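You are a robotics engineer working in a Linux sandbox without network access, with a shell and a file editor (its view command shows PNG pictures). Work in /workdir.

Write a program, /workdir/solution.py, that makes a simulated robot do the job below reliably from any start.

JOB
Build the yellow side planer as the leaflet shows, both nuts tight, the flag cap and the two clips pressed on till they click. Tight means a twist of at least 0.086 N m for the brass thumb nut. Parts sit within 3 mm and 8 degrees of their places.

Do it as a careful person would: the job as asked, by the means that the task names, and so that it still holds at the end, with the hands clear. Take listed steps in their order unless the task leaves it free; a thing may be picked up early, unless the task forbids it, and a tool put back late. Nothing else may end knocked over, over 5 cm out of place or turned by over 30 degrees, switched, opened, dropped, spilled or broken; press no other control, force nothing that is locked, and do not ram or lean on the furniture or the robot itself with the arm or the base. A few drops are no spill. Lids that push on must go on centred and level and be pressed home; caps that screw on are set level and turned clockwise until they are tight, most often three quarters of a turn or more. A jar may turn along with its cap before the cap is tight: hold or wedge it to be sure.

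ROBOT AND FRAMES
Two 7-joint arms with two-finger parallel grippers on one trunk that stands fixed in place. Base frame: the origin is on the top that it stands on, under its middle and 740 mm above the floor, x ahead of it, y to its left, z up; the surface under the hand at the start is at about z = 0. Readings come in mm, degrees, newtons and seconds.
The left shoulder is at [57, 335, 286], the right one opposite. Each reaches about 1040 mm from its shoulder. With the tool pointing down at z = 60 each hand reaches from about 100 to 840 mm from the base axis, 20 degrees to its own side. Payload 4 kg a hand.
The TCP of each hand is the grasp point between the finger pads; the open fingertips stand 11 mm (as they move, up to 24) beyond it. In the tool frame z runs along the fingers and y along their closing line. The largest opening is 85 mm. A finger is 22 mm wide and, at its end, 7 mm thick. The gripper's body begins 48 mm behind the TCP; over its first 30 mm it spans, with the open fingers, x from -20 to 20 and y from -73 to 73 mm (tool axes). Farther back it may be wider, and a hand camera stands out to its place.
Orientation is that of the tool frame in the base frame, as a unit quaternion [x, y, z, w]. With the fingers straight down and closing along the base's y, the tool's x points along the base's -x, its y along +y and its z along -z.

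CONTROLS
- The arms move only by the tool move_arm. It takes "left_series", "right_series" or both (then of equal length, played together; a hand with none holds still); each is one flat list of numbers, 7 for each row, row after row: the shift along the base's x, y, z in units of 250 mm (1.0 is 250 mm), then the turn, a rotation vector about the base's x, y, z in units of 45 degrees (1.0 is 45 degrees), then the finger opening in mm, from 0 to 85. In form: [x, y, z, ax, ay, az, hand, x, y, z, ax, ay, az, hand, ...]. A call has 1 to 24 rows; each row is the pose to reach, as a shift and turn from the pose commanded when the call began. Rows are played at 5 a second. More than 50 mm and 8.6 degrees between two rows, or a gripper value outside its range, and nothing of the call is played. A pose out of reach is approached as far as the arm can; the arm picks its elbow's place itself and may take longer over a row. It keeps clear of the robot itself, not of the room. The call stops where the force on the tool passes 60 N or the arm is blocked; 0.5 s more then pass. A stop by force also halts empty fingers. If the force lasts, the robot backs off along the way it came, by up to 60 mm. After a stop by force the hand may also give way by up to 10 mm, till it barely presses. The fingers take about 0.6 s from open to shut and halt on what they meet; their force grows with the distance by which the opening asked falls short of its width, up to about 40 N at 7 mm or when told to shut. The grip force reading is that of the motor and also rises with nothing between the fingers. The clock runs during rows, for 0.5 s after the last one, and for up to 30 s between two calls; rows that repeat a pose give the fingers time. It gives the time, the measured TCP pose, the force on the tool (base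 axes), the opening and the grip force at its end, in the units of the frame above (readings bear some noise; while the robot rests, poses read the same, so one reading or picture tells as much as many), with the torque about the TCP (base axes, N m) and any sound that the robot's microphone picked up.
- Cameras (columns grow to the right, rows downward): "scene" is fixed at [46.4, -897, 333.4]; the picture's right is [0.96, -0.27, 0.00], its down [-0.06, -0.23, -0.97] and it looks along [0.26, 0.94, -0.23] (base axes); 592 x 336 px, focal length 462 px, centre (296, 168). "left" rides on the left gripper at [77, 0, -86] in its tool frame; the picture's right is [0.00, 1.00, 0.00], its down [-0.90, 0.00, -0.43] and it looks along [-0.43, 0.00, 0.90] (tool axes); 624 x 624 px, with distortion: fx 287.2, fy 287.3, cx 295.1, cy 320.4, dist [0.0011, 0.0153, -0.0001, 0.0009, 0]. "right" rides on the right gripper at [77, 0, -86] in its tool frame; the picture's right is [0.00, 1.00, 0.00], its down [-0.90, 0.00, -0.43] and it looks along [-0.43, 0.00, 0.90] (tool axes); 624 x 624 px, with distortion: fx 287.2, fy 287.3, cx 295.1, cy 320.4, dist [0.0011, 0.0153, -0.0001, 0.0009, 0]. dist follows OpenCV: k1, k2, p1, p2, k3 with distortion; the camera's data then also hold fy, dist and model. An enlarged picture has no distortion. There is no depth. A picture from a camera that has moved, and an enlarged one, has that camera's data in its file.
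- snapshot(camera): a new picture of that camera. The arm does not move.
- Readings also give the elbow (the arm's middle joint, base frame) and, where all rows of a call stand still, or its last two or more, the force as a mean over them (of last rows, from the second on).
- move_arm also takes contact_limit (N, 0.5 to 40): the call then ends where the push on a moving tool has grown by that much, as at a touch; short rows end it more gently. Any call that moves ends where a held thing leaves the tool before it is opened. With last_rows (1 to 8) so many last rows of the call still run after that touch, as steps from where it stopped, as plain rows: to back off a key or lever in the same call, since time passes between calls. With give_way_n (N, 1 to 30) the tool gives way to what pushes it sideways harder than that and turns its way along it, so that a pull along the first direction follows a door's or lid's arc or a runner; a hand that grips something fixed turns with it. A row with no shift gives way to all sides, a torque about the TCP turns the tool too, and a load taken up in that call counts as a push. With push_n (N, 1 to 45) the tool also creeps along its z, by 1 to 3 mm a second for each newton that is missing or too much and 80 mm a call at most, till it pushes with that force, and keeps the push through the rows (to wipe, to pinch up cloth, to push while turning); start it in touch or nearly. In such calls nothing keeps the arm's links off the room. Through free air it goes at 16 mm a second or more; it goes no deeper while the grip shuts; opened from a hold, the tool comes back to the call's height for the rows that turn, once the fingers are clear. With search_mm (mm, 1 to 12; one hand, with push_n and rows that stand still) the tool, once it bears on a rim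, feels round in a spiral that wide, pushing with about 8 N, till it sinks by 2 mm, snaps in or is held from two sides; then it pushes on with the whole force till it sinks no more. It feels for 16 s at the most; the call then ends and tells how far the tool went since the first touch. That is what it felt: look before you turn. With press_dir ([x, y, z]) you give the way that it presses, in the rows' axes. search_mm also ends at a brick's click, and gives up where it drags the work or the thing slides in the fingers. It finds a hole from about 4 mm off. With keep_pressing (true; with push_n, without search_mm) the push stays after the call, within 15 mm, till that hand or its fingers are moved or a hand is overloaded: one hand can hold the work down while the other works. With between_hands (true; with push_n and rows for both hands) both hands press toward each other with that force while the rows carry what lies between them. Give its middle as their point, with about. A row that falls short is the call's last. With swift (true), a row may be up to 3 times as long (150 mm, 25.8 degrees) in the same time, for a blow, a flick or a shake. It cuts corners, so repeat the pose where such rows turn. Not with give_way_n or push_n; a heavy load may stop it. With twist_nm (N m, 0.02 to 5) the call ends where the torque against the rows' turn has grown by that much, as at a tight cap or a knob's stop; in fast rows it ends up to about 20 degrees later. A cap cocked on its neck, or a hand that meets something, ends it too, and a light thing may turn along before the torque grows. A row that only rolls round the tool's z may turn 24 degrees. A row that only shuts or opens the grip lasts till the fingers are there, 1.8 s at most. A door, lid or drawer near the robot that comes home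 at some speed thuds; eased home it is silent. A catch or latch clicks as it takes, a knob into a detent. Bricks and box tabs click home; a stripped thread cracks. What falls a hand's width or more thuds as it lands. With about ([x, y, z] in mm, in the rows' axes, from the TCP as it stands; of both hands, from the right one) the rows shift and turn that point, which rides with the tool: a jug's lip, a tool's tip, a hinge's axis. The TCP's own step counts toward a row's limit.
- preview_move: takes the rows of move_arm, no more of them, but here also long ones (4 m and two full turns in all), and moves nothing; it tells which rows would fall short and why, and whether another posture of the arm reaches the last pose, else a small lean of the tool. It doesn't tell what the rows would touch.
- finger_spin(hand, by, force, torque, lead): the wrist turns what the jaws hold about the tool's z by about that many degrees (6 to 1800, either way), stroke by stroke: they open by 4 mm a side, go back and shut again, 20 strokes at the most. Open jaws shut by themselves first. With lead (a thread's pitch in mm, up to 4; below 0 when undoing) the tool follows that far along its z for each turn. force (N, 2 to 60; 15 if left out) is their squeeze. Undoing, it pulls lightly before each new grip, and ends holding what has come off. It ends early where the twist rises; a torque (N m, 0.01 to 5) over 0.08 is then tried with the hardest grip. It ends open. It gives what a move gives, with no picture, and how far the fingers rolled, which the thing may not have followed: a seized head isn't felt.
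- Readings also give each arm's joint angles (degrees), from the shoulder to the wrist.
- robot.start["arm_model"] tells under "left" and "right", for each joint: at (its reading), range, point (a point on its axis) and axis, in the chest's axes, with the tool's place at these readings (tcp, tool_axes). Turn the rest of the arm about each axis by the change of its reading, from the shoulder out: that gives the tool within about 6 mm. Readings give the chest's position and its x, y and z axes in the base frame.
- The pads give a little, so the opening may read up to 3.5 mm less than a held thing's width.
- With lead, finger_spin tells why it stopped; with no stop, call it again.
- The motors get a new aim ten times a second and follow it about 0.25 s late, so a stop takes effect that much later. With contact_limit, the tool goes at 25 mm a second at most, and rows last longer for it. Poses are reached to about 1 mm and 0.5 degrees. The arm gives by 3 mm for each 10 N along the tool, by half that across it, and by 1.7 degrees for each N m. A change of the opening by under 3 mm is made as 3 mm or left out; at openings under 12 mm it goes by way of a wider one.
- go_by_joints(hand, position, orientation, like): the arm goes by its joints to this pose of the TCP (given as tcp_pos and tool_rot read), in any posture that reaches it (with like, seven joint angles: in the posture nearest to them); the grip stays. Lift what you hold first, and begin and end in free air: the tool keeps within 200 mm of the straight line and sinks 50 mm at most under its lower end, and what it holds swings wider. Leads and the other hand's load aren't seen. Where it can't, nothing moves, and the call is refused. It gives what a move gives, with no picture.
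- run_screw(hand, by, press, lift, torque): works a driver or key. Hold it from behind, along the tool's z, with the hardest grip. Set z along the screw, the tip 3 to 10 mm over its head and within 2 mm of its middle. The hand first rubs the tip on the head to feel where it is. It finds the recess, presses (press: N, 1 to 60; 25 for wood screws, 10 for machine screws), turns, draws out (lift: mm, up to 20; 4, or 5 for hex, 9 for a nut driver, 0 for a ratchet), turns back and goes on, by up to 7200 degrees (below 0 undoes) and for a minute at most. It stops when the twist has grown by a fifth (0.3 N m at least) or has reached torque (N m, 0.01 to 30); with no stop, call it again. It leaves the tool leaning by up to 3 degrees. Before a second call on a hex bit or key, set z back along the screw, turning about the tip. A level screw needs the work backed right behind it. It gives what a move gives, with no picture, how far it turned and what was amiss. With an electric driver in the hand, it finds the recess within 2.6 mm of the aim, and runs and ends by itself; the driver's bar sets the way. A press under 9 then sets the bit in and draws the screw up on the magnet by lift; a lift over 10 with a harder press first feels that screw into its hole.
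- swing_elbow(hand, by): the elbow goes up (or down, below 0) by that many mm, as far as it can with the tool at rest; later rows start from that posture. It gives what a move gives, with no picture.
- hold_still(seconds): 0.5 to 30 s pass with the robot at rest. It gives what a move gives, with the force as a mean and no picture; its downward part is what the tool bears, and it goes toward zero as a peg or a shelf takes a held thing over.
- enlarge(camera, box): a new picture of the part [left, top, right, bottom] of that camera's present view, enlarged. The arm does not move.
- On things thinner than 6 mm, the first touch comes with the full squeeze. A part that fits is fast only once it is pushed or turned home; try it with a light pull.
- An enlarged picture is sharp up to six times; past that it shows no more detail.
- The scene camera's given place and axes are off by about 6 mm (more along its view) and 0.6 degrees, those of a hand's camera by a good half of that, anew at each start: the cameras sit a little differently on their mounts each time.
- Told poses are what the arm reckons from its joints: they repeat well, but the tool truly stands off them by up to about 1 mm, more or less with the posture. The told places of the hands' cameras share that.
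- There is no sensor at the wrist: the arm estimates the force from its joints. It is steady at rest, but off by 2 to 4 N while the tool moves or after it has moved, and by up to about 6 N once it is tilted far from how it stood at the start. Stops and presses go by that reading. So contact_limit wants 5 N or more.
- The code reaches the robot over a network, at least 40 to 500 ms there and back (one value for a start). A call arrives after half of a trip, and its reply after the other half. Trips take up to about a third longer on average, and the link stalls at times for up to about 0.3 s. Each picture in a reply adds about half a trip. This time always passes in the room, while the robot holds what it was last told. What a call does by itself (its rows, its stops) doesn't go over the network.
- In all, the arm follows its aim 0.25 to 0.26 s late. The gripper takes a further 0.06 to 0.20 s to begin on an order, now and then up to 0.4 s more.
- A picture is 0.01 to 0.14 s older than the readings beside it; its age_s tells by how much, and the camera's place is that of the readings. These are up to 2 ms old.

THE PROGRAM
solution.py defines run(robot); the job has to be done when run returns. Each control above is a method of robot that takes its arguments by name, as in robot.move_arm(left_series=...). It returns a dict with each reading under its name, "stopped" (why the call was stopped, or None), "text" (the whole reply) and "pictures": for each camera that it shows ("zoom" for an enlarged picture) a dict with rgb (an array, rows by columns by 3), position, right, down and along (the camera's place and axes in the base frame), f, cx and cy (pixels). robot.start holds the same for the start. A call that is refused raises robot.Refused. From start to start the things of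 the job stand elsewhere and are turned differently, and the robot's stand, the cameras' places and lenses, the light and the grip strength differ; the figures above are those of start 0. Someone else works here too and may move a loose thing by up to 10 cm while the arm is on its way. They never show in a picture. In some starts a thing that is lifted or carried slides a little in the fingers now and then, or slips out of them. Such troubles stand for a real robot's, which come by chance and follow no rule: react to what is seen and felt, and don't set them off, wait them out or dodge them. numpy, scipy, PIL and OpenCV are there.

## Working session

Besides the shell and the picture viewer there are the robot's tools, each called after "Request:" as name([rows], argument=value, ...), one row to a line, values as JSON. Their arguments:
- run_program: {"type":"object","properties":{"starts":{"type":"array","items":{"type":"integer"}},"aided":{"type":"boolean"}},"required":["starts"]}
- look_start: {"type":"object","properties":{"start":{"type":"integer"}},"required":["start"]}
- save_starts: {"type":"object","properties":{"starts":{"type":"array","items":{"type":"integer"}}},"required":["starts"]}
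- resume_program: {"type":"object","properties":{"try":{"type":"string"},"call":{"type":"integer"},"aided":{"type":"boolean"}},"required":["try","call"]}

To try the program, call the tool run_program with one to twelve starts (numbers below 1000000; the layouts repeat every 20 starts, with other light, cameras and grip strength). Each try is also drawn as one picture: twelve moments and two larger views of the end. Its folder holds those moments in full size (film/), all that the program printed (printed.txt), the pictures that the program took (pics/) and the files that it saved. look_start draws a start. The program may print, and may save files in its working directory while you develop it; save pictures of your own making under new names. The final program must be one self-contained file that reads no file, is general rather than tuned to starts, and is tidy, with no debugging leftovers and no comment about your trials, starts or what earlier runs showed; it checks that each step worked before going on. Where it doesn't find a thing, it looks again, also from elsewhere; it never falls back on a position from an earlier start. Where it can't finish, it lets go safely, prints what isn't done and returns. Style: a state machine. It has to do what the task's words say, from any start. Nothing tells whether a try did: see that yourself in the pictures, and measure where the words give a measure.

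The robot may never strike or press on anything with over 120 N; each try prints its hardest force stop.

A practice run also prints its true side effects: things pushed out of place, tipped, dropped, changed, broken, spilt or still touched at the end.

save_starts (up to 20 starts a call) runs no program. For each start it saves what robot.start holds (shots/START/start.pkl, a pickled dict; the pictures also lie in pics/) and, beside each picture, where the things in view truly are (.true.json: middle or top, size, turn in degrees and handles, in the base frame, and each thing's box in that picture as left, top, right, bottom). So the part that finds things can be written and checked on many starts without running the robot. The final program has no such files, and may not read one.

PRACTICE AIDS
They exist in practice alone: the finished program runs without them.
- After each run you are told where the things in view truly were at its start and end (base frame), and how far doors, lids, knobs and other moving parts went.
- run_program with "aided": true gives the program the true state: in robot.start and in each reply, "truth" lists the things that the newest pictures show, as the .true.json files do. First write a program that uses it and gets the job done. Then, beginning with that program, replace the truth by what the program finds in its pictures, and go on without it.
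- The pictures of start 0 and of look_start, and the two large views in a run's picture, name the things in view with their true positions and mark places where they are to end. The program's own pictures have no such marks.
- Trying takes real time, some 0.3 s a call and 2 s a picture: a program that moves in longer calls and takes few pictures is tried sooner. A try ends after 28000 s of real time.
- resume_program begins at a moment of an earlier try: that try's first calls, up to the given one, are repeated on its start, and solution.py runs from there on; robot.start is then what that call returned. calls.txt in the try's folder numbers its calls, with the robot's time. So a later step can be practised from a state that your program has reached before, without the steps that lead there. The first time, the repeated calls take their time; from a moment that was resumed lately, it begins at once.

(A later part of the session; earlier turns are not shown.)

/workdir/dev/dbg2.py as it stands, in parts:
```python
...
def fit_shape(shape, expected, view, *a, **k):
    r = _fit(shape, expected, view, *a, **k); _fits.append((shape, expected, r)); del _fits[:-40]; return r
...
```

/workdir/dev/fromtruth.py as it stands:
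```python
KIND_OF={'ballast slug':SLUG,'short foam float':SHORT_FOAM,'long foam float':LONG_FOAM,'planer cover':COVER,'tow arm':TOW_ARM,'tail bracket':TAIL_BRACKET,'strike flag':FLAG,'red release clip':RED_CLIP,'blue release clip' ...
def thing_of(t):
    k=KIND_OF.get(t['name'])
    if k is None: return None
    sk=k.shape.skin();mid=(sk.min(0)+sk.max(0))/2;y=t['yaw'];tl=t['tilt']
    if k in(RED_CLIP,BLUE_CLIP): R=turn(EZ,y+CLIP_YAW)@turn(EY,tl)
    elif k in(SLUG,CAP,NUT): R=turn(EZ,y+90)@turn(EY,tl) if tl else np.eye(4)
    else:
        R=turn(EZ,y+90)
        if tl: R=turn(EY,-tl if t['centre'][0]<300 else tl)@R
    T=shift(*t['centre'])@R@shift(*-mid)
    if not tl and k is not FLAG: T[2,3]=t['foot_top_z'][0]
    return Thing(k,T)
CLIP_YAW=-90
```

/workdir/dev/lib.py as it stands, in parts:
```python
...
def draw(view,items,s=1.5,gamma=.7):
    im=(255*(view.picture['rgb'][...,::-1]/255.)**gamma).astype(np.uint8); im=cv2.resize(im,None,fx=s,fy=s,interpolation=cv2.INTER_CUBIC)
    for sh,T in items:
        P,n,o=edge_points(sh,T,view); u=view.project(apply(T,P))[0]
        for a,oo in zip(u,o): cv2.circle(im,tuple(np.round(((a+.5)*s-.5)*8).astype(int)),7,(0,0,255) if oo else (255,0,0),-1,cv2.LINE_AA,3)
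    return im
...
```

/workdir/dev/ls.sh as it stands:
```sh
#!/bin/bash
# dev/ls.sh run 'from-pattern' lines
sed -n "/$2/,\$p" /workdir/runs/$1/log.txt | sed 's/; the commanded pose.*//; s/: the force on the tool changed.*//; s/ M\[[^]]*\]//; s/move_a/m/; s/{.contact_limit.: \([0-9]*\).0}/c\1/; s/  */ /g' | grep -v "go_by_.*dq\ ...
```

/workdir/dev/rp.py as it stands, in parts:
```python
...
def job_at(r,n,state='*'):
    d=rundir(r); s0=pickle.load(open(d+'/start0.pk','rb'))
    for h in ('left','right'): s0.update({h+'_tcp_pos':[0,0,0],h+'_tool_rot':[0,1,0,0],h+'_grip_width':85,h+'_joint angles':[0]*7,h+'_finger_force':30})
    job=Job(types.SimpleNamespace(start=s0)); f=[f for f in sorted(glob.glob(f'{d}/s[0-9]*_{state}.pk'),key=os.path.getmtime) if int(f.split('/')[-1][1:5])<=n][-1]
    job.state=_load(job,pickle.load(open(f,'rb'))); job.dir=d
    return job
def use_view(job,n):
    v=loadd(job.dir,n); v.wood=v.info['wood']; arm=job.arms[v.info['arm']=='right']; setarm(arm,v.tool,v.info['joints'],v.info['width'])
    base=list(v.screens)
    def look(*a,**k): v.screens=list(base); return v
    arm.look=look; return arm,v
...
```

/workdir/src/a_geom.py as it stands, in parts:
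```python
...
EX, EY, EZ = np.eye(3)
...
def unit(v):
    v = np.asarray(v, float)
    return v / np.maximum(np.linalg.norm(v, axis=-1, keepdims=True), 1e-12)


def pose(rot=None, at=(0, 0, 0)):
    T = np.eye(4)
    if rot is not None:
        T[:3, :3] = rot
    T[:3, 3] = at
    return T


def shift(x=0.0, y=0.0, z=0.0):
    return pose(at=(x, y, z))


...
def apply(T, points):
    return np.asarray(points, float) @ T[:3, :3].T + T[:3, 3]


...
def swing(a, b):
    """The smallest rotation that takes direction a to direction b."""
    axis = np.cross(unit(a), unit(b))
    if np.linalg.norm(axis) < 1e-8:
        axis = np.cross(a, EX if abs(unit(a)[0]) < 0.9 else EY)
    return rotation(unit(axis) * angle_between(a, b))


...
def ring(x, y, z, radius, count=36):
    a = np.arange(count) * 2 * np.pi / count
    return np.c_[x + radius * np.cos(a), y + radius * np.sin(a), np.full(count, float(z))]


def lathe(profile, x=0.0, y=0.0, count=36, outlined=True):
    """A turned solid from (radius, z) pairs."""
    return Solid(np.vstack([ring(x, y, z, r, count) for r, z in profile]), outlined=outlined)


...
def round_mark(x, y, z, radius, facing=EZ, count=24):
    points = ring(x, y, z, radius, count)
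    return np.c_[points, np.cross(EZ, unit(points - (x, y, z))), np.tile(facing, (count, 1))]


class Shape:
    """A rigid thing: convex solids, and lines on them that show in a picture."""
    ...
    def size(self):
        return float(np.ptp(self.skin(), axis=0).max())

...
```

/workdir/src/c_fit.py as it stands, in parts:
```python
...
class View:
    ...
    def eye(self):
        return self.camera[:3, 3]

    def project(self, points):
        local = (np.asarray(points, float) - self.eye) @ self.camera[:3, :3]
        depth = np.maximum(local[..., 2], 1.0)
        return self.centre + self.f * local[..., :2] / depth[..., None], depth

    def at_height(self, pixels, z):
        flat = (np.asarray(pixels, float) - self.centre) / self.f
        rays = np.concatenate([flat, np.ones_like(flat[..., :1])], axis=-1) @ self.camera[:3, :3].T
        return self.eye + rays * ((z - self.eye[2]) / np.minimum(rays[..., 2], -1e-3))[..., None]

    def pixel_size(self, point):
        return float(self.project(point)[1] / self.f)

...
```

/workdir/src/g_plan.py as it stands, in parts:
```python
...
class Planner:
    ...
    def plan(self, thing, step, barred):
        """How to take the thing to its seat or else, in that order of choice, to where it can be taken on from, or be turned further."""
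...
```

```bash
cd /workdir && cat dev/m.py dev/rp.py dev/t_pair.py dev/ed.py; dev/ls.sh 028_start94 '== thumb nut\[ 38' 40 200; cat src/c_fit.py | sed -n 95,247p
```

```text
import sys,glob,cv2,numpy as np
# dev/m.py size cols run:n,n,n run:n ...   (overlay if there is one, else the plain view); r suffix = raw
size,cols=int(sys.argv[1]),int(sys.argv[2]);ims=[]
for a in sys.argv[3:]:
    r,ns=a.split(':');d=glob.glob(f'/workdir/runs/{r}')[0]
    for n in ns.split(','):
        raw=n.endswith('r');n=int(n.rstrip('r'));o=[] if raw else sorted(glob.glob(f'{d}/o{n:04d}_*'))
        im=cv2.imread(o[0] if o else f'{d}/v{n:04d}.png')
        if not o: im=(255*(im/255.)**.6).astype('u1')
        im=cv2.resize(im,(size,size),interpolation=cv2.INTER_AREA);cv2.putText(im,f'{d.split("start")[-1]}:{n}',(4,size-6),0,.5,(255,255,255),1);ims.append(im)
while len(ims)%cols: ims.append(ims[0]*0)
cv2.imwrite('/workdir/v/m.jpg',np.vstack([np.hstack(ims[k:k+cols]) for k in range(0,len(ims),cols)]),[1,88])
# offline replay of saved states and views
from data import *
import time,types,re
_src=open('/workdir/dev/dbg2.py').read(); _KS=PARTS+[HULL]; DBG={}
exec(_src[_src.index('def _load'):_src.index('def _stated')])
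def rundir(r): return glob.glob(f'/workdir/runs/{r}')[0]
def setarm(arm,tool,joints,width):
    R=arm.link.readings; R[arm.name+'_tcp_pos']=tool[:3,3]-arm.offset; R[arm.name+'_tool_rot']=Rotation.from_matrix(tool[:3,:3]).as_quat()
    R[arm.name+'_joint angles']=joints; R[arm.name+'_grip_width']=width
def job_at(r,n,state='*'):
    d=rundir(r); s0=pickle.load(open(d+'/start0.pk','rb'))
    for h in ('left','right'): s0.update({h+'_tcp_pos':[0,0,0],h+'_tool_rot':[0,1,0,0],h+'_grip_width':85,h+'_joint angles':[0]*7,h+'_finger_force':30})
    job=Job(types.SimpleNamespace(start=s0)); f=[f for f in sorted(glob.glob(f'{d}/s[0-9]*_{state}.pk'),key=os.path.getmtime) if int(f.split('/')[-1][1:5])<=n][-1]
    job.state=_load(job,pickle.load(open(f,'rb'))); job.dir=d
    return job
def use_view(job,n):
    v=loadd(job.dir,n); v.wood=v.info['wood']; arm=job.arms[v.info['arm']=='right']; setarm(arm,v.tool,v.info['joints'],v.info['width'])
    base=list(v.screens)
    def look(*a,**k): v.screens=list(base); return v
    arm.look=look; return arm,v
def loglines(r): return open(rundir(r)+'/log.txt').read().split('\n')
from rp import *
import itertools
np.set_printoptions(precision=2,suppress=True)
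r='025_start73'; job=job_at(r,176,'APPROACH'); W=job.world; th=job.plan.thing
def patch(n):
    arm,v=use_view(job,n); v=job.eyes.look(arm,without=th); return Patch(v,[th.kind],apply(th.pose,th.kind.painted.middle),14)
ims=[]
for a,b in [(176,180),(180,246),(246,304),(304,309),(176,309),(180,304)]:
    P=[patch(a),patch(b)]; t0=time.time()
    s1=P[0].recognise(Relief(W,without=th),[th]); t1=time.time()
    s=Pair(P,s1.thing).recognise([s1.thing.pose,th.pose])
    print(a,b,'ang %.0f'%angle_between(P[0].view.eye-th.middle,P[1].view.eye-th.middle),'single',s1.thing.middle,s1.thing.pose[2,:3],'s%.2f w%.2f'%(s1.support,s1.worth),'pair',s.thing.middle,s.thing.pose[:3,2],'s%.2f f%.2f v%.2f w%.2f'%(s.support,s.fill,s.seen,s.worth),'%.1f %.1f'%(t1-t0,time.time()-t1))
    ims+=[cv2.resize(draw(p.view,[(th.kind.shape,s.thing.pose)],1),(300,300)) for p in P]
cv2.imwrite('v/a.jpg',np.vstack([np.hstack(ims[k:k+4]) for k in range(0,len(ims),4)]))
def sub(f,a,b):
    f='/workdir/'+f;s=open(f).read(); assert s.count(a)==1,(f,a,s.count(a)); open(f,'w').write(s.replace(a,b))
def between(f,a,b,new):
    """replace from the start of a up to (not including) b"""
    f='/workdir/'+f;s=open(f).read(); assert s.count(a)==1,(f,a,s.count(a)); i=s.index(a);j=s.index(b,i+len(a)) if b else len(s); open(f,'w').write(s[:i]+new+s[j:])

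    def outlines(self, shape, T):
        """For each solid: its outline's corners in the shape's frame, their pixels, and the rounding in pixels."""
        for solid in shape.solids:
            pixels, depth = self.project(apply(T, solid.corners))
            order = cv2.convexHull(pixels.astype(np.float32), returnPoints=False)[:, 0]
            yield solid, solid.corners[order], pixels[order], solid.rounding * self.f / depth.mean()

    def mask(self, shape, T, grown=0.0):
        image = np.zeros(self.size[::-1], np.uint8)
        for _, corners, pixels, rounding in self.outlines(shape, T):
            polygon = np.round(np.clip(pixels, -2e4, 2e4) * 8).astype(np.int32)
            cv2.fillConvexPoly(image, polygon, 1, shift=3)
            width = int(min(2 * (rounding + grown / self.pixel_size(apply(T, corners.mean(axis=0)))), 200))
            if width > 1:
                cv2.polylines(image, [polygon], True, 1, width, shift=3)
        return image.astype(bool)


def outward(pixels):
    """Outward normals of the sides of a convex polygon, and the sides' lengths."""
    sides = np.roll(pixels, -1, axis=0) - pixels
    normals = unit(sides[:, ::-1] * (1, -1))
    if np.sum(normals * (pixels - pixels.mean(axis=0))) < 0:
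        normals = -normals
    return normals, np.linalg.norm(sides, axis=1)


def edge_points(shape, T, view, spacing=5.0):
    """Where the shape's edges ought to show: points (shape's frame), picture normals, and which are outline."""
    outlines = [(s, c, p, r) + outward(p) for s, c, p, r in view.outlines(shape, T)]
    points, normals = [np.zeros((0, 3))], [np.zeros((0, 2))]
    for solid, corners, pixels, rounding, side_normals, lengths in outlines:
        if not solid.outlined:
            continue
        ends = np.cumsum(lengths)
        along = np.arange(spacing / 2, ends[-1], max(spacing, ends[-1] / 400))
        side = np.searchsorted(ends, along)
        share = (1 - (ends[side] - along) / np.maximum(lengths[side], 1e-9))[:, None]
        local = corners[side] * (1 - share) + corners[(side + 1) % len(corners)] * share
        normal = side_normals[side]
        world = apply(T, local)
        lines = view.project(world)[0] - view.centre
        across = unit(np.c_[normal, -np.sum(normal * lines, axis=1) / view.f]) @ view.camera[:3, :3].T
        local = local + solid.rounding * across @ T[:3, :3]
        at = view.project(apply(T, local))[0]
        free = np.ones(len(at), bool)
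        for other, _, polygon, grown, other_normals, _ in outlines:
            if other is not solid:
                free &= (at @ other_normals.T - np.sum(polygon * other_normals, axis=1)).max(axis=1) > grown + 1.5
        points.append(local[free])
        normals.append(normal[free])
    count = sum(map(len, points))
    if len(shape.marks):
        world = apply(T, shape.marks[:, :3])
        facing = np.sum(unit(view.eye - world) * (shape.marks[:, 6:] @ T[:3, :3].T), axis=1) > 0.2
        facing &= ~shape.hides(T, view.eye, world + shape.marks[:, 6:] @ T[:3, :3].T * 0.3)
        shown = shape.marks[facing]
        direction = view.project(apply(T, shown[:, :3] + 0.1 * shown[:, 3:6]))[0] - view.project(world[facing])[0]
        points.append(shown[:, :3])
        normals.append(unit(direction[:, ::-1] * (1, -1)))
    points, normals = np.vstack(points), np.vstack(normals)
    outline = np.arange(len(points)) < count
    seen = view.sees(apply(T, points)) if len(points) else np.zeros(0, bool)
    return points[seen], normals[seen], outline[seen]


def sample(image, pixels):
    pixels = pixels.astype(np.float32)
    return cv2.remap(image, pixels[..., 0], pixels[..., 1], cv2.INTER_LINEAR, borderMode=cv2.BORDER_REPLICATE)


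class Edges:
    """The strongest steps in a picture across each expected edge point."""

    KEPT = 4

    def __init__(self, shape, T, view, reach, colour=None):
        self.view = view
        self.points, self.normals, self.outline = edge_points(shape, T, view)
        self.found = self.strength = np.zeros((0, self.KEPT))
        if not len(self.points):
            return
        pixels, depth = view.project(apply(T, self.points))
        half = int(np.clip(reach * view.f / np.median(depth), 3, 70)) + 3
        steps = np.arange(-half, half + 1)
        line = pixels[:, None] + self.normals[:, None] * steps[:, None]
        aside = self.normals[:, None, ::-1] * (1.5, -1.5)
        profile = sum(sample(view.smooth, line + k * aside) for k in (-1, 0, 1)) / 3
        change = (profile[:, 2:] - profile[:, :-2]) / 2
        height = np.linalg.norm(change, axis=2)
        contrast = np.linalg.norm(change / (profile[:, 1:-1] + 25), axis=2)
        middle, before, after = height[:, 1:-1], height[:, :-2], height[:, 2:]
        strength = np.where((middle >= before) & (middle > after), contrast[:, 1:-1], 0.0)
        if colour:
            likeness = view.likeness(colour)
            inner = sample(likeness, line[:, 2:-2] - 3 * self.normals[:, None])
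            outer = sample(likeness, line[:, 2:-2] + 3 * self.normals[:, None])
            strength *= np.where(self.outline[:, None], 0.3 + 1.2 * np.clip(inner - outer, -0.15, 1), 1.0)
        fine = 0.5 * (before - after) / np.minimum(before - 2 * middle + after, -1e-6)
        best = np.argsort(-strength, axis=1)[:, :self.KEPT]
        offsets = np.take_along_axis(steps[2:-2] + np.clip(fine, -0.5, 0.5), best, axis=1)
        self.found = np.sum(pixels * self.normals, axis=1)[:, None] + offsets
        self.strength = np.take_along_axis(strength, best, axis=1)

    def misses(self, T):
        """Distance (mm) from each expected point to each step, and its change with a nudge of T."""
        world = apply(T, self.points)
        pixels, depth = self.view.project(world)
        lines = (pixels - self.view.centre) / self.view.f
        across = np.c_[self.normals, -np.sum(self.normals * lines, axis=1)] @ self.view.camera[:3, :3].T
        slope = np.c_[across, np.radians(np.cross(world - T[:3, 3], across))]
        return (self.found - np.sum(pixels * self.normals, axis=1)[:, None]) * (depth / self.view.f)[:, None], slope

    def pulls(self, T, spread):
        """The likeliest step for each point: its miss, its weight and the slope."""
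        miss, slope = self.misses(T)
        strongest = self.strength.max(axis=1, keepdims=True) + 1e-9
        belief = self.strength ** 2 / (self.strength ** 2 + EDGE_FLOOR ** 2) * (0.15 + 0.85 * self.strength / strongest)
        belief = belief * np.exp(-0.5 * (miss / spread) ** 2)
        best = belief.argmax(axis=1)[:, None]
        return np.take_along_axis(miss, best, axis=1)[:, 0], np.take_along_axis(belief, best, axis=1)[:, 0], slope


@dataclass
class Fit:
    pose: np.ndarray
    support: float        # the share of expected edge points that the pictures bear out
    count: int            # how many edge points were in view


def fit_shape(shape, expected, views, sigma, reach=2.0, colour=None):
    """Moves a shape until its edges lie on those of the views, which it looks for within `reach` mm.

    sigma tells how far (mm, degrees; the views' axes) it may be from the expected pose.
    """
    def pulls(spread):
        return [np.concatenate(column) for column in zip(*(found.pulls(T, spread) for found in edges))]

    T, stiffness = expected, np.diag(1 / np.square(np.asarray(sigma, float)))
    finest = max(0.15, 0.7 * views[0].pixel_size(T[:3, 3]))
    for k in range(max(0, int(np.log(reach / finest) / 0.51)) + 3):
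        spread = max(finest, reach * 0.6 ** k)
        edges = [found for found in (Edges(shape, T, view, 2 * spread, colour) for view in views) if len(found.points)]
        if not edges:
            return Fit(T, 0.0, 0)
        for _ in range(4):
            miss, weight, slope = pulls(spread)
            scaled = slope.T * (weight / (EDGE_DOUBT * spread) ** 2)
            T = nudged(T, np.linalg.solve(scaled @ slope + stiffness,
                                          scaled @ miss + stiffness @ step_between(T, expected)))
    weight = pulls(2 * finest)[1]
    return Fit(T, float(weight.mean()), len(weight))
```

```bash
cd /workdir && grep -n "== thumb\|confirm\|single\|id#.*thumb" runs/028_start94/log.txt | tail -32 | cut -c1-190; python3 dev/m.py 330 4 028_start94:365r,367r,373r,375r,380r,382r,387r,389r
```

```text
343:== thumb nut[ 404.8 -106.8   24.3] up[0. 0. 1.] r c0.4 lean 0/0 w18/30 g0.2   3s
348:   confirm#245 thumb nut[ 403.8 -106.9   24.3] up[0. 0. 1.] s0.86 f0.93 v1.00 w2.20 d[-1.  -0.1  0.   0.  -0.  -0.1]
366:   id#258 thumb nut[383.4 -62.2  35.9] up[-1.  0.  0.] s0.58 f0.62 v0.91 w1.42 0.8s
370:   id#263 thumb nut[ 232.  -307.2   24.3] up[-0.  0.  1.] s0.89 f0.70 v1.00 w1.88 0.6s
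371:   id#264 thumb nut[386.6 -67.7  26.7] up[-0.3 -0.2  0.9] s0.52 f0.62 v0.87 w1.42 0.8s
372:   id#265 thumb nut[ 316.  -175.1   35.9] up[-1. -0. -0.] s0.45 f0.41 v1.00 w1.00 UNSURE 0.9s
373:   id#266 thumb nut[ 338.  -175.5   35.9] up[-1. -0. -0.] s0.51 f0.45 v1.00 w1.12 UNSURE 0.9s
374:   id#267 thumb nut[278.2 -36.9  35.9] up[-1. -0. -0.] s0.55 f0.42 v0.84 w1.13 UNSURE 0.8s
375:   id#268 thumb nut[278.2 -58.8  35.9] up[-1. -0. -0.] s0.62 f0.46 v0.82 w1.24 UNSURE 0.7s
383:   id#279 thumb nut[ 391.2 -225.2   30.7] up[-0.8  0.1 -0.6] s0.45 f0.62 v0.96 w1.02 UNSURE 0.7s
386:   id#283 thumb nut[310.8 -84.3  53.7] up[-1.  -0.3 -0. ] s0.04 f0.54 v0.97 w0.65 UNSURE 0.6s
387:   id#284 thumb nut[301.1  32.   53.5] up[-1. -0. -0.] s0.20 f0.07 v1.00 w0.30 UNSURE 0.4s
390:   id#288 thumb nut[ 392.6 -225.6   32.3] up[-0.  0.  1.] s0.41 f0.60 v0.99 w1.04 UNSURE 1.3s
391:   id#289 thumb nut[292.7  21.   53.5] up[-1. -0. -0.] s0.37 f0.51 v1.00 w0.91 UNSURE 0.7s
392:   id#290 thumb nut[ 371.5 -325.1   34.9] up[0. 0. 1.] s0.14 f0.25 v1.00 w0.14 UNSURE 0.9s
401:== thumb nut[ 232.  -307.2   24.3] up[-0.  0.  1.] l c1.3 lean 0/0 w18/30 g0.2   1s
406:   confirm#303 thumb nut[ 231.  -307.1   24.3] up[0. 0. 1.] s0.85 f0.96 v1.00 w2.23 d[-0.9  0.   0.1 -0.  -0.  -0.6]
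474:== thumb nut[383.4 -62.2  35.9] up[-1.  0.  0.] l c5.2 lean 35/53 w18/30 g1.9 VIA [450.5 244.7  18. ] up[0. 0. 1.] skew 3s
481:   single thumb nut[387.3 -67.7  33.8] up[-0.9  0.3 -0.1] s0.55 f0.75 v1.00 w1.40 -> pair 1.0s
482:   confirm#368 thumb nut[385.8 -67.6  28. ] up[-0.6  0.   0.8] s0.62 f0.67 v1.00 w1.57 d[  4.4  -3.8 -12.5   6.  -49.  -14.8]
484:== thumb nut[385.8 -67.6  28. ] up[-0.6  0.   0.8] r c3.1 lean 14/30 w18/30 g0.9 VIA [450.5 244.7  18. ] up[0. 0. 1.]  2s
492:   single thumb nut[385.4 -68.2  28.1] up[-0.7  0.   0.8] s0.54 f0.70 v0.81 w1.63 -> pair 1.0s
493:   confirm#376 thumb nut[384.7 -67.6  28.2] up[ 0.4 -0.2  0.9] s0.72 f0.66 v0.99 w1.72 d[  5.2  -1.6  -0.7 -15.1 -60.8   1.7]
495:== thumb nut[384.7 -67.6  28.2] up[ 0.4 -0.2  0.9] r c3.7 lean 13/10 w18/30 g2.2 VIA [450.5 244.7  18. ] up[0. 0. 1.] skew 14s
502:   single thumb nut[383.5 -67.8  28.3] up[ 0.4 -0.2  0.9] s0.60 f0.52 v0.94 w1.40 -> pair 1.0s
503:   confirm#383 thumb nut[383.7 -67.8  29.2] up[ 0.  -0.3  1. ] s0.60 f0.52 v0.95 w1.50 d[-3.  -0.5  0.7 -3.8 19.9  2.7]
505:== thumb nut[383.7 -67.8  29.2] up[ 0.  -0.3  1. ] r c3.2 lean 3/0 w18/30 g2.2 VIA [450.5 244.7  18. ] up[0. 0. 1.] skew 12s
512:   single thumb nut[384.3 -68.   29.5] up[ 0.  -0.3  1. ] s0.58 f0.59 v0.75 w1.50 -> pair 1.0s
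513:   confirm#390 thumb nut[384.3 -67.9  29.4] up[ 0.5 -0.1  0.9] s0.64 f0.65 v0.98 w1.58 d[  3.3   0.6   0.7   7.5 -26.5  -1.9]
515:== thumb nut[384.3 -67.9  29.4] up[ 0.5 -0.1  0.9] r c4.3 lean 13/20 w18/30 g2.2 VIA [450.5 244.7  18. ] up[0. 0. 1.] skew 22s
522:   single thumb nut[384.2 -68.1  29.3] up[ 0.5 -0.1  0.9] s0.62 f0.50 v0.99 w1.41 -> pair 1.0s
523:   confirm#397 thumb nut[383.7 -68.2  29.2] up[ 0.  -0.3  1. ] s0.63 f0.49 v0.96 w1.50 d[-3.2 -1.1 -0.7 -8.1 25.8 -1.4]
```

View /workdir/v/m.jpg

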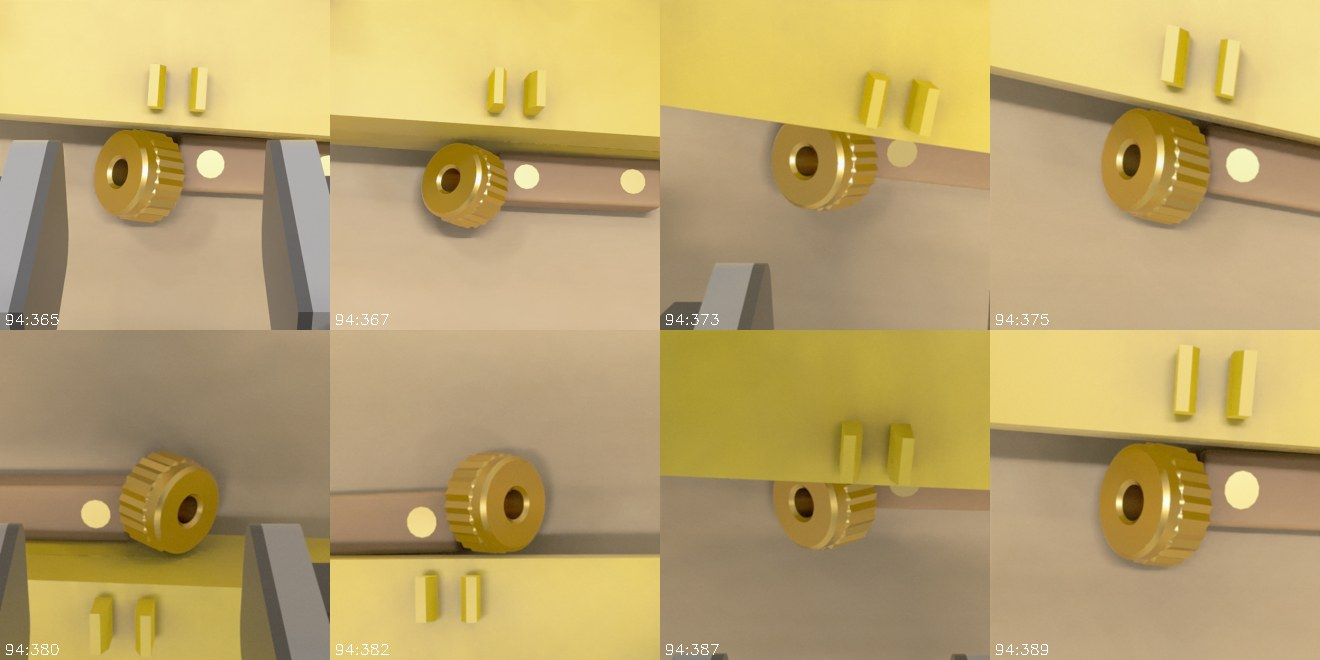

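```bash
cd /workdir && python3 dev/m.py 330 4 028_start94:303r,303,245r,245,367,375,382,389; cat dev/data.py | head -40
```

```text
from lib import *
exec(open('/workdir/dev/fromtruth.py').read())
SETS=sorted(glob.glob('/workdir/runs/01[23]_*'))
def loadd(d,n):
    p=pickle.load(open(f'{d}/v{n:04d}.pk','rb'));p['rgb']=cv2.imread(f'{d}/v{n:04d}.png')[...,::-1].copy()
    v=View(p,p['camera'],[(hand_shape(round(p['width'],1)),p['tool'])],p['tool']);v.info=p;v.tag=n
    return v
def survey(d): return pickle.load(open(d+'/survey.pk','rb'))
```

View /workdir/v/m.jpg

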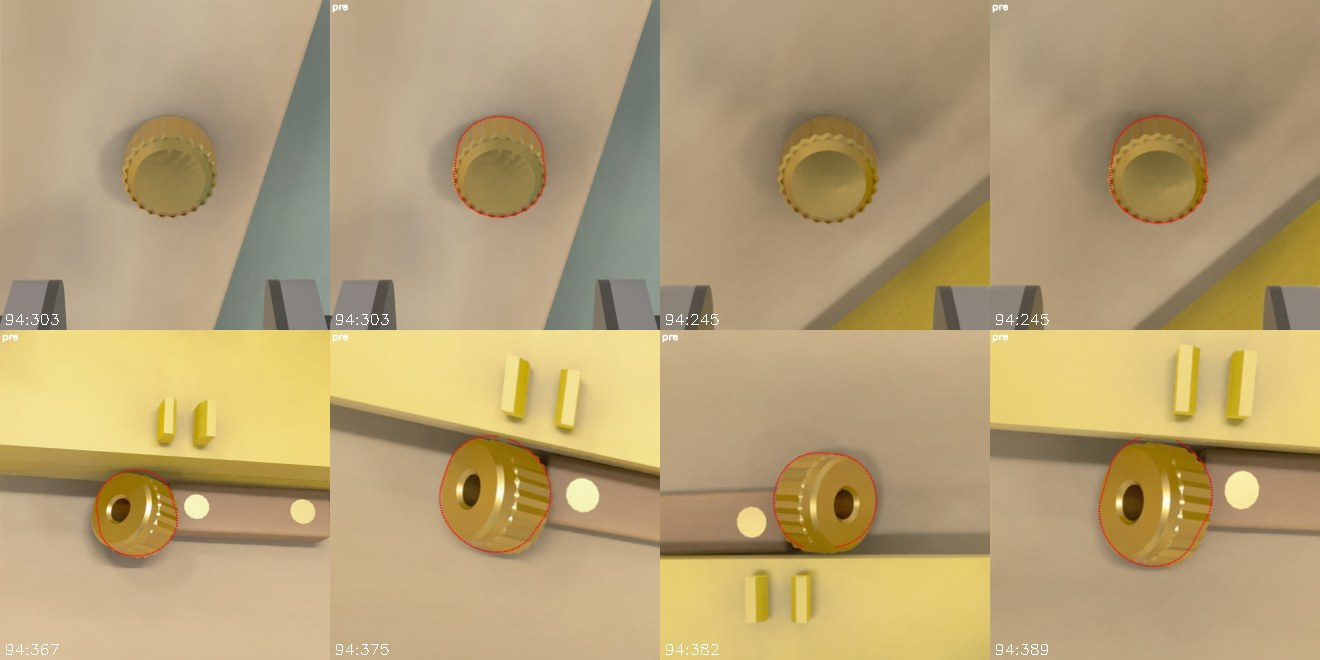

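```bash
cd /workdir && cat dev/lib.py | head -30; cat > dev/t_nut.py <<'E'
from rp import *
np.set_printoptions(precision=2,suppress=True)
r='028_start94'; job=job_at(r,373,'APPROACH'); th=job.plan.thing
V={}
for n in (365,367,373,375,380,382,387,389):
    arm,v=use_view(job,n); V[n]=job.eyes.look(arm,without=th)
def shape(r0,z1,r1,z2,hole,rim=True):
    return Shape([lathe([(r0,0),(r1,z1),(9,z2),(9,10.3),(6.9,12.5)])],[round_mark(0,0,0,hole,-EZ)]+([round_mark(0,0,0,r0,-EZ)] if rim else []))
sh=shape(7,1,8,3,3.1)
best=None
for up in [ring(0,0,-np.cos(t),np.sin(t),12)[k] for t in np.radians([25,40,55]) for k in range(12)]:
    T=shift(384.7,-67.6,28.2)@pose(swing(EZ,up))@shift(0,0,-6.25)
    f=fit_shape(sh,T,[V[373],V[375],V[382],V[389]],(3,3,4,8,8,8),2,'brass')
    if best is None or f.support>best.support: best=f
print(best.support,apply(best.pose,(0,0,6.25)),best.pose[:3,2])
p=[7,1,8,3,3.1]
def score(p):
    sh=shape(*p); return np.mean([fit_shape(sh,best.pose,[V[n]],(.7,.7,.7,2,2,2),1,'brass').support for n in V])
s=score(p);print(p,s)
for it in range(3):
    for k,d in enumerate((.3,.3,.25,.5,.3)):
        for sg in (1,-1):
            while True:
                q=list(p);q[k]=round(q[k]+sg*d,2);t=score(q)
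                if t<=s: break
                p,s=q,t
    print(p,s)
sh=shape(*p)
ims=[]
for n in V:
    T=fit_shape(sh,best.pose,[V[n]],(.7,.7,.7,2,2,2),1,'brass').pose
    im=draw(V[n],[(sh,T)],1); c=V[n].project(apply(T,(0,0,6)))[0].astype(int); h=int(14/V[n].pixel_size(T[:3,3]))
    ims.append(cv2.resize(im[max(0,c[1]-h):c[1]+h,c[0]-h:c[0]+h],(330,330)))
cv2.imwrite('v/a.jpg',np.vstack([np.hstack(ims[k:k+4]) for k in range(0,len(ims),4)]))
E
python3 dev/t_nut.py
```

```text
import pickle,sys,glob,os
from scipy.spatial import cKDTree
PIXEL_ORIGIN=0.0; EDGE_FLOOR=0.012; EDGE_DOUBT=4.0
for _f in sorted(glob.glob('/workdir/src/*.py')):
    exec(compile(open(_f).read(),_f,'exec'))
np.set_printoptions(precision=2,suppress=True,linewidth=200)
def told(p): 
    R=np.c_[p['right'],p['down'],p['along']]; U,_,V=np.linalg.svd(R); return pose(U@V,p['position'])
def load(f): return pickle.load(open(f if f.endswith('.pkl') else f+'.pkl','rb'))
def draw(view,items,s=1.5,gamma=.7):
    im=(255*(view.picture['rgb'][...,::-1]/255.)**gamma).astype(np.uint8); im=cv2.resize(im,None,fx=s,fy=s,interpolation=cv2.INTER_CUBIC)
    for sh,T in items:
        P,n,o=edge_points(sh,T,view); u=view.project(apply(T,P))[0]
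        for a,oo in zip(u,o): cv2.circle(im,tuple(np.round(((a+.5)*s-.5)*8).astype(int)),7,(0,0,255) if oo else (255,0,0),-1,cv2.LINE_AA,3)
    return im
def tile(ims,cols,out=None):
    h=max(i.shape[0] for i in ims);w=max(i.shape[1] for i in ims)
    ims=[cv2.copyMakeBorder(i,0,h-i.shape[0],0,w-i.shape[1],0) for i in ims]
    while len(ims)%cols: ims.append(ims[0]*0)
    im=np.vstack([np.hstack(ims[k:k+cols]) for k in range(0,len(ims),cols)])
    if out: cv2.imwrite(out,im)
    return im
def bundle(make,par,views,Ts,free,sig,iters=6,spread0=.6,shared=False,verbose=True):
    """fit shape parameters and per-view (or one shared) pose"""
    par=dict(par); Ts=[T.copy() for T in Ts]; T0=[T.copy() for T in Ts]
    n=1 if shared else len(views)
    for it in range(iters):
        spread=max(.15,spread0*.65**it); sh=make(par); A=[];b=[]
        shs=[make({**par,k:par[k]+1e-3}) for k in free]
        for i,v in enumerate(views):
0.5101796215429333 [384.3  -67.7   29.59] [ 0.36 -0.48 -0.8 ]
[7, 1, 8, 3, 3.1] 0.5403984618569991
[7.9, 1, 8, 2.5, 1.9] 0.6060139470956176
[7.9, 1, 8, 2.5, 1.9] 0.6060139470956176
[7.9, 1, 8, 2.5, 1.9] 0.6060139470956176
```

View /workdir/v/a.jpg

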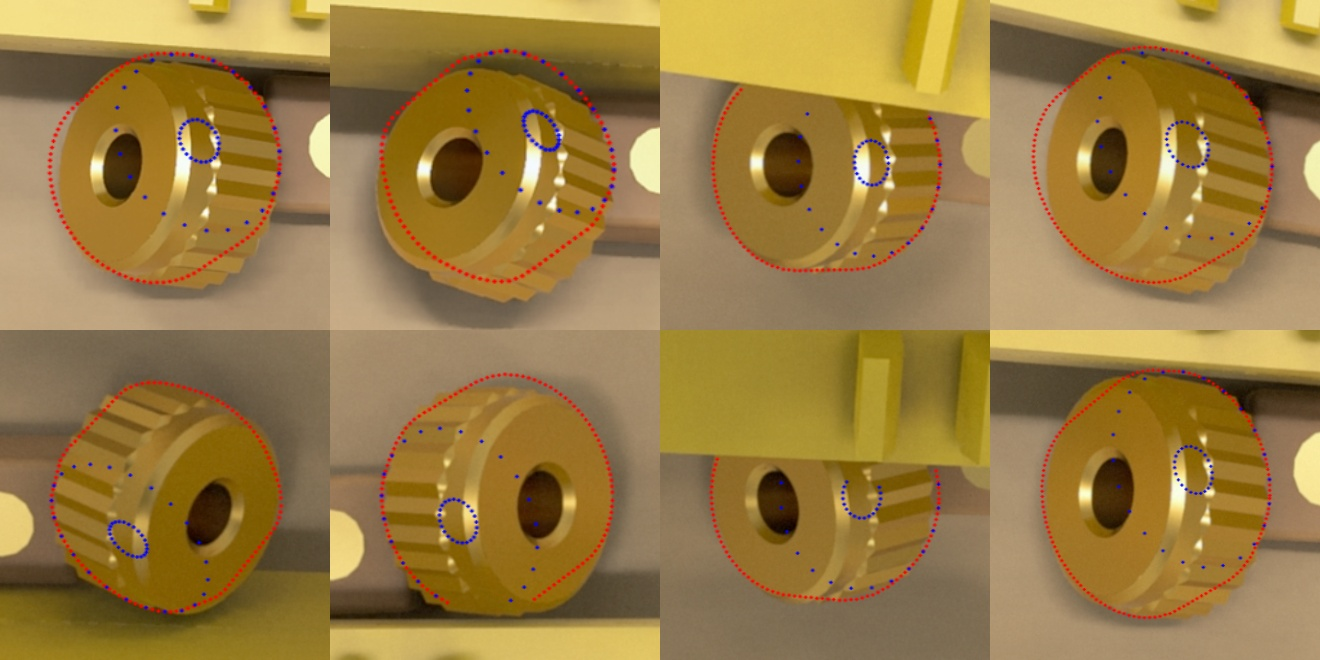

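```bash
cd /workdir && python3 - <<'E'
s=open('dev/t_nut.py').read()
a=s.index("best=None"); b=s.index("print(best.support")
s=s[:a]+'''A=np.zeros((3,3));B=np.zeros(3)
for n,(x,y) in {365:(117,172),367:(450-330,180),373:(803-660,161),375:(1129-990,161),380:(190,510-330),382:(517-330,505-330),389:(1129-990,504-330)}.items():
    v=V[n]; k=v.size[0]/330; d=unit(v.at_height(np.array([x*k,y*k]),30)-v.eye); F=np.eye(3)-np.outer(d,d); A+=F;B+=F@v.eye
H=np.linalg.solve(A,B);print('hole',H)
best=None
for up in [ring(0,0,-np.cos(t),np.sin(t),24)[k] for t in np.radians([30,45,60]) for k in range(24)]:
    T=shift(*H)@pose(swing(EZ,up))
    f=fit_shape(sh,T,[V[373],V[375],V[382],V[389]],(.5,.5,.5,5,5,5),1,'brass')
    if best is None or f.support>best.support: best=f
'''+s[b:]
open('dev/t_nut.py','w').write(s)
E
python3 dev/t_nut.py
```

```text
hole [384.44 -72.28  30.97]
0.5085172074257376 [384.3  -67.99  25.91] [-0.03  0.57 -0.82]
[7, 1, 8, 3, 3.1] 0.5411986157372712
[8.5, 1, 8, 2.5, 3.7] 0.5881298432727768
[8.5, 1, 8, 2.5, 3.7] 0.5881298432727768
[8.5, 1, 8, 2.5, 3.7] 0.5881298432727768
```

View /workdir/v/a.jpg

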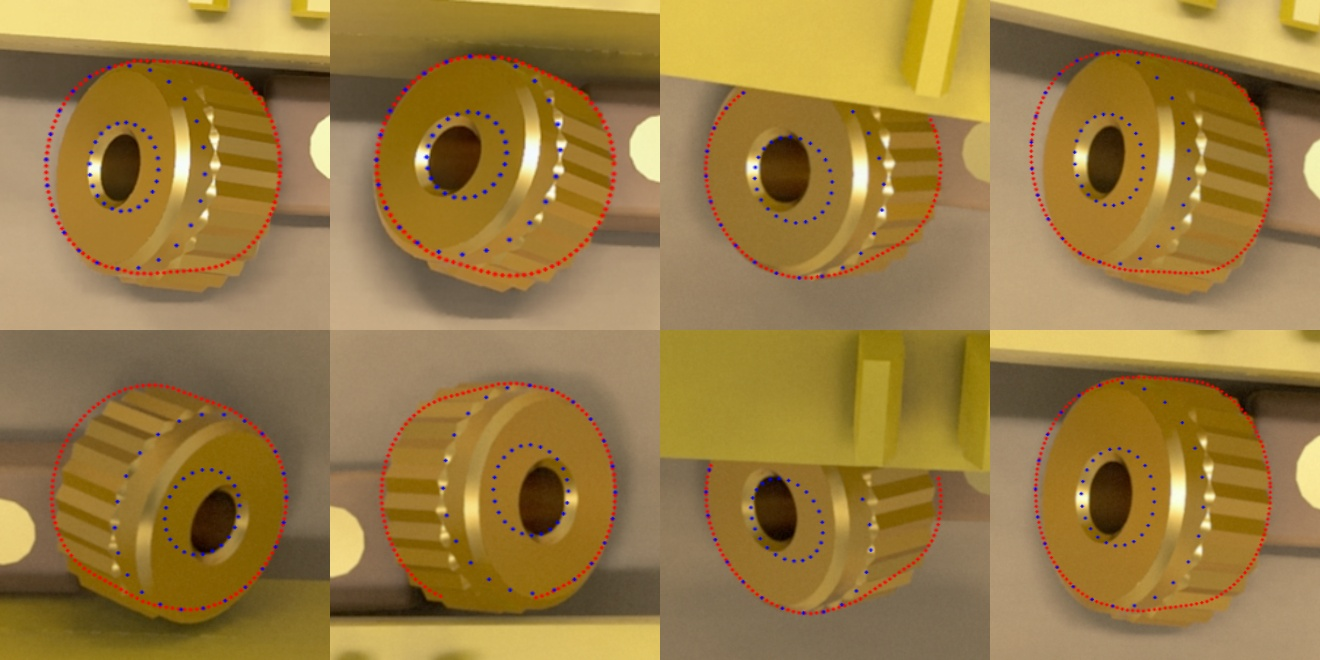

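```bash
cd /workdir && python3 - <<'E'
s=open('dev/t_nut.py').read()
a=s.index("best=None"); b=s.index("print(best.support")
s=s[:a]+'''sh=shape(7.7,.7,8.4,2.7,3.1)
best=fit_shape(sh,shift(*H)@pose(swing(EZ,unit(np.array([.08,.79,-.61])))),list(V.values()),(.3,.3,.3,2,2,2),.5)
'''+s[b:]
s=s.replace("p=[7,1,8,3,3.1]","p=[7.7,.7,8.4,2.7,3.1]").replace("(.7,.7,.7,2,2,2),1,'brass'","(.5,.5,.5,1,1,1),.5").replace("(.3,.3,.25,.5,.3)","(.15,.2,.15,.4,.15)")
open('dev/t_nut.py','w').write(s)
E
python3 dev/t_nut.py
```

```text
hole [384.44 -72.28  30.97]
0.633223249570657 [385.2  -67.56  27.17] [ 0.11  0.74 -0.67]
[7.7, 0.7, 8.4, 2.7, 3.1] 0.6970130423603857
[8.75, 0.7, 8.4, 3.1, 2.8] 0.7885668865236861
[8.75, 0.7, 8.4, 0.7, 2.8] 0.7951037938472971
[8.75, 0.7, 8.4, 0.7, 2.8] 0.7951037938472971
```

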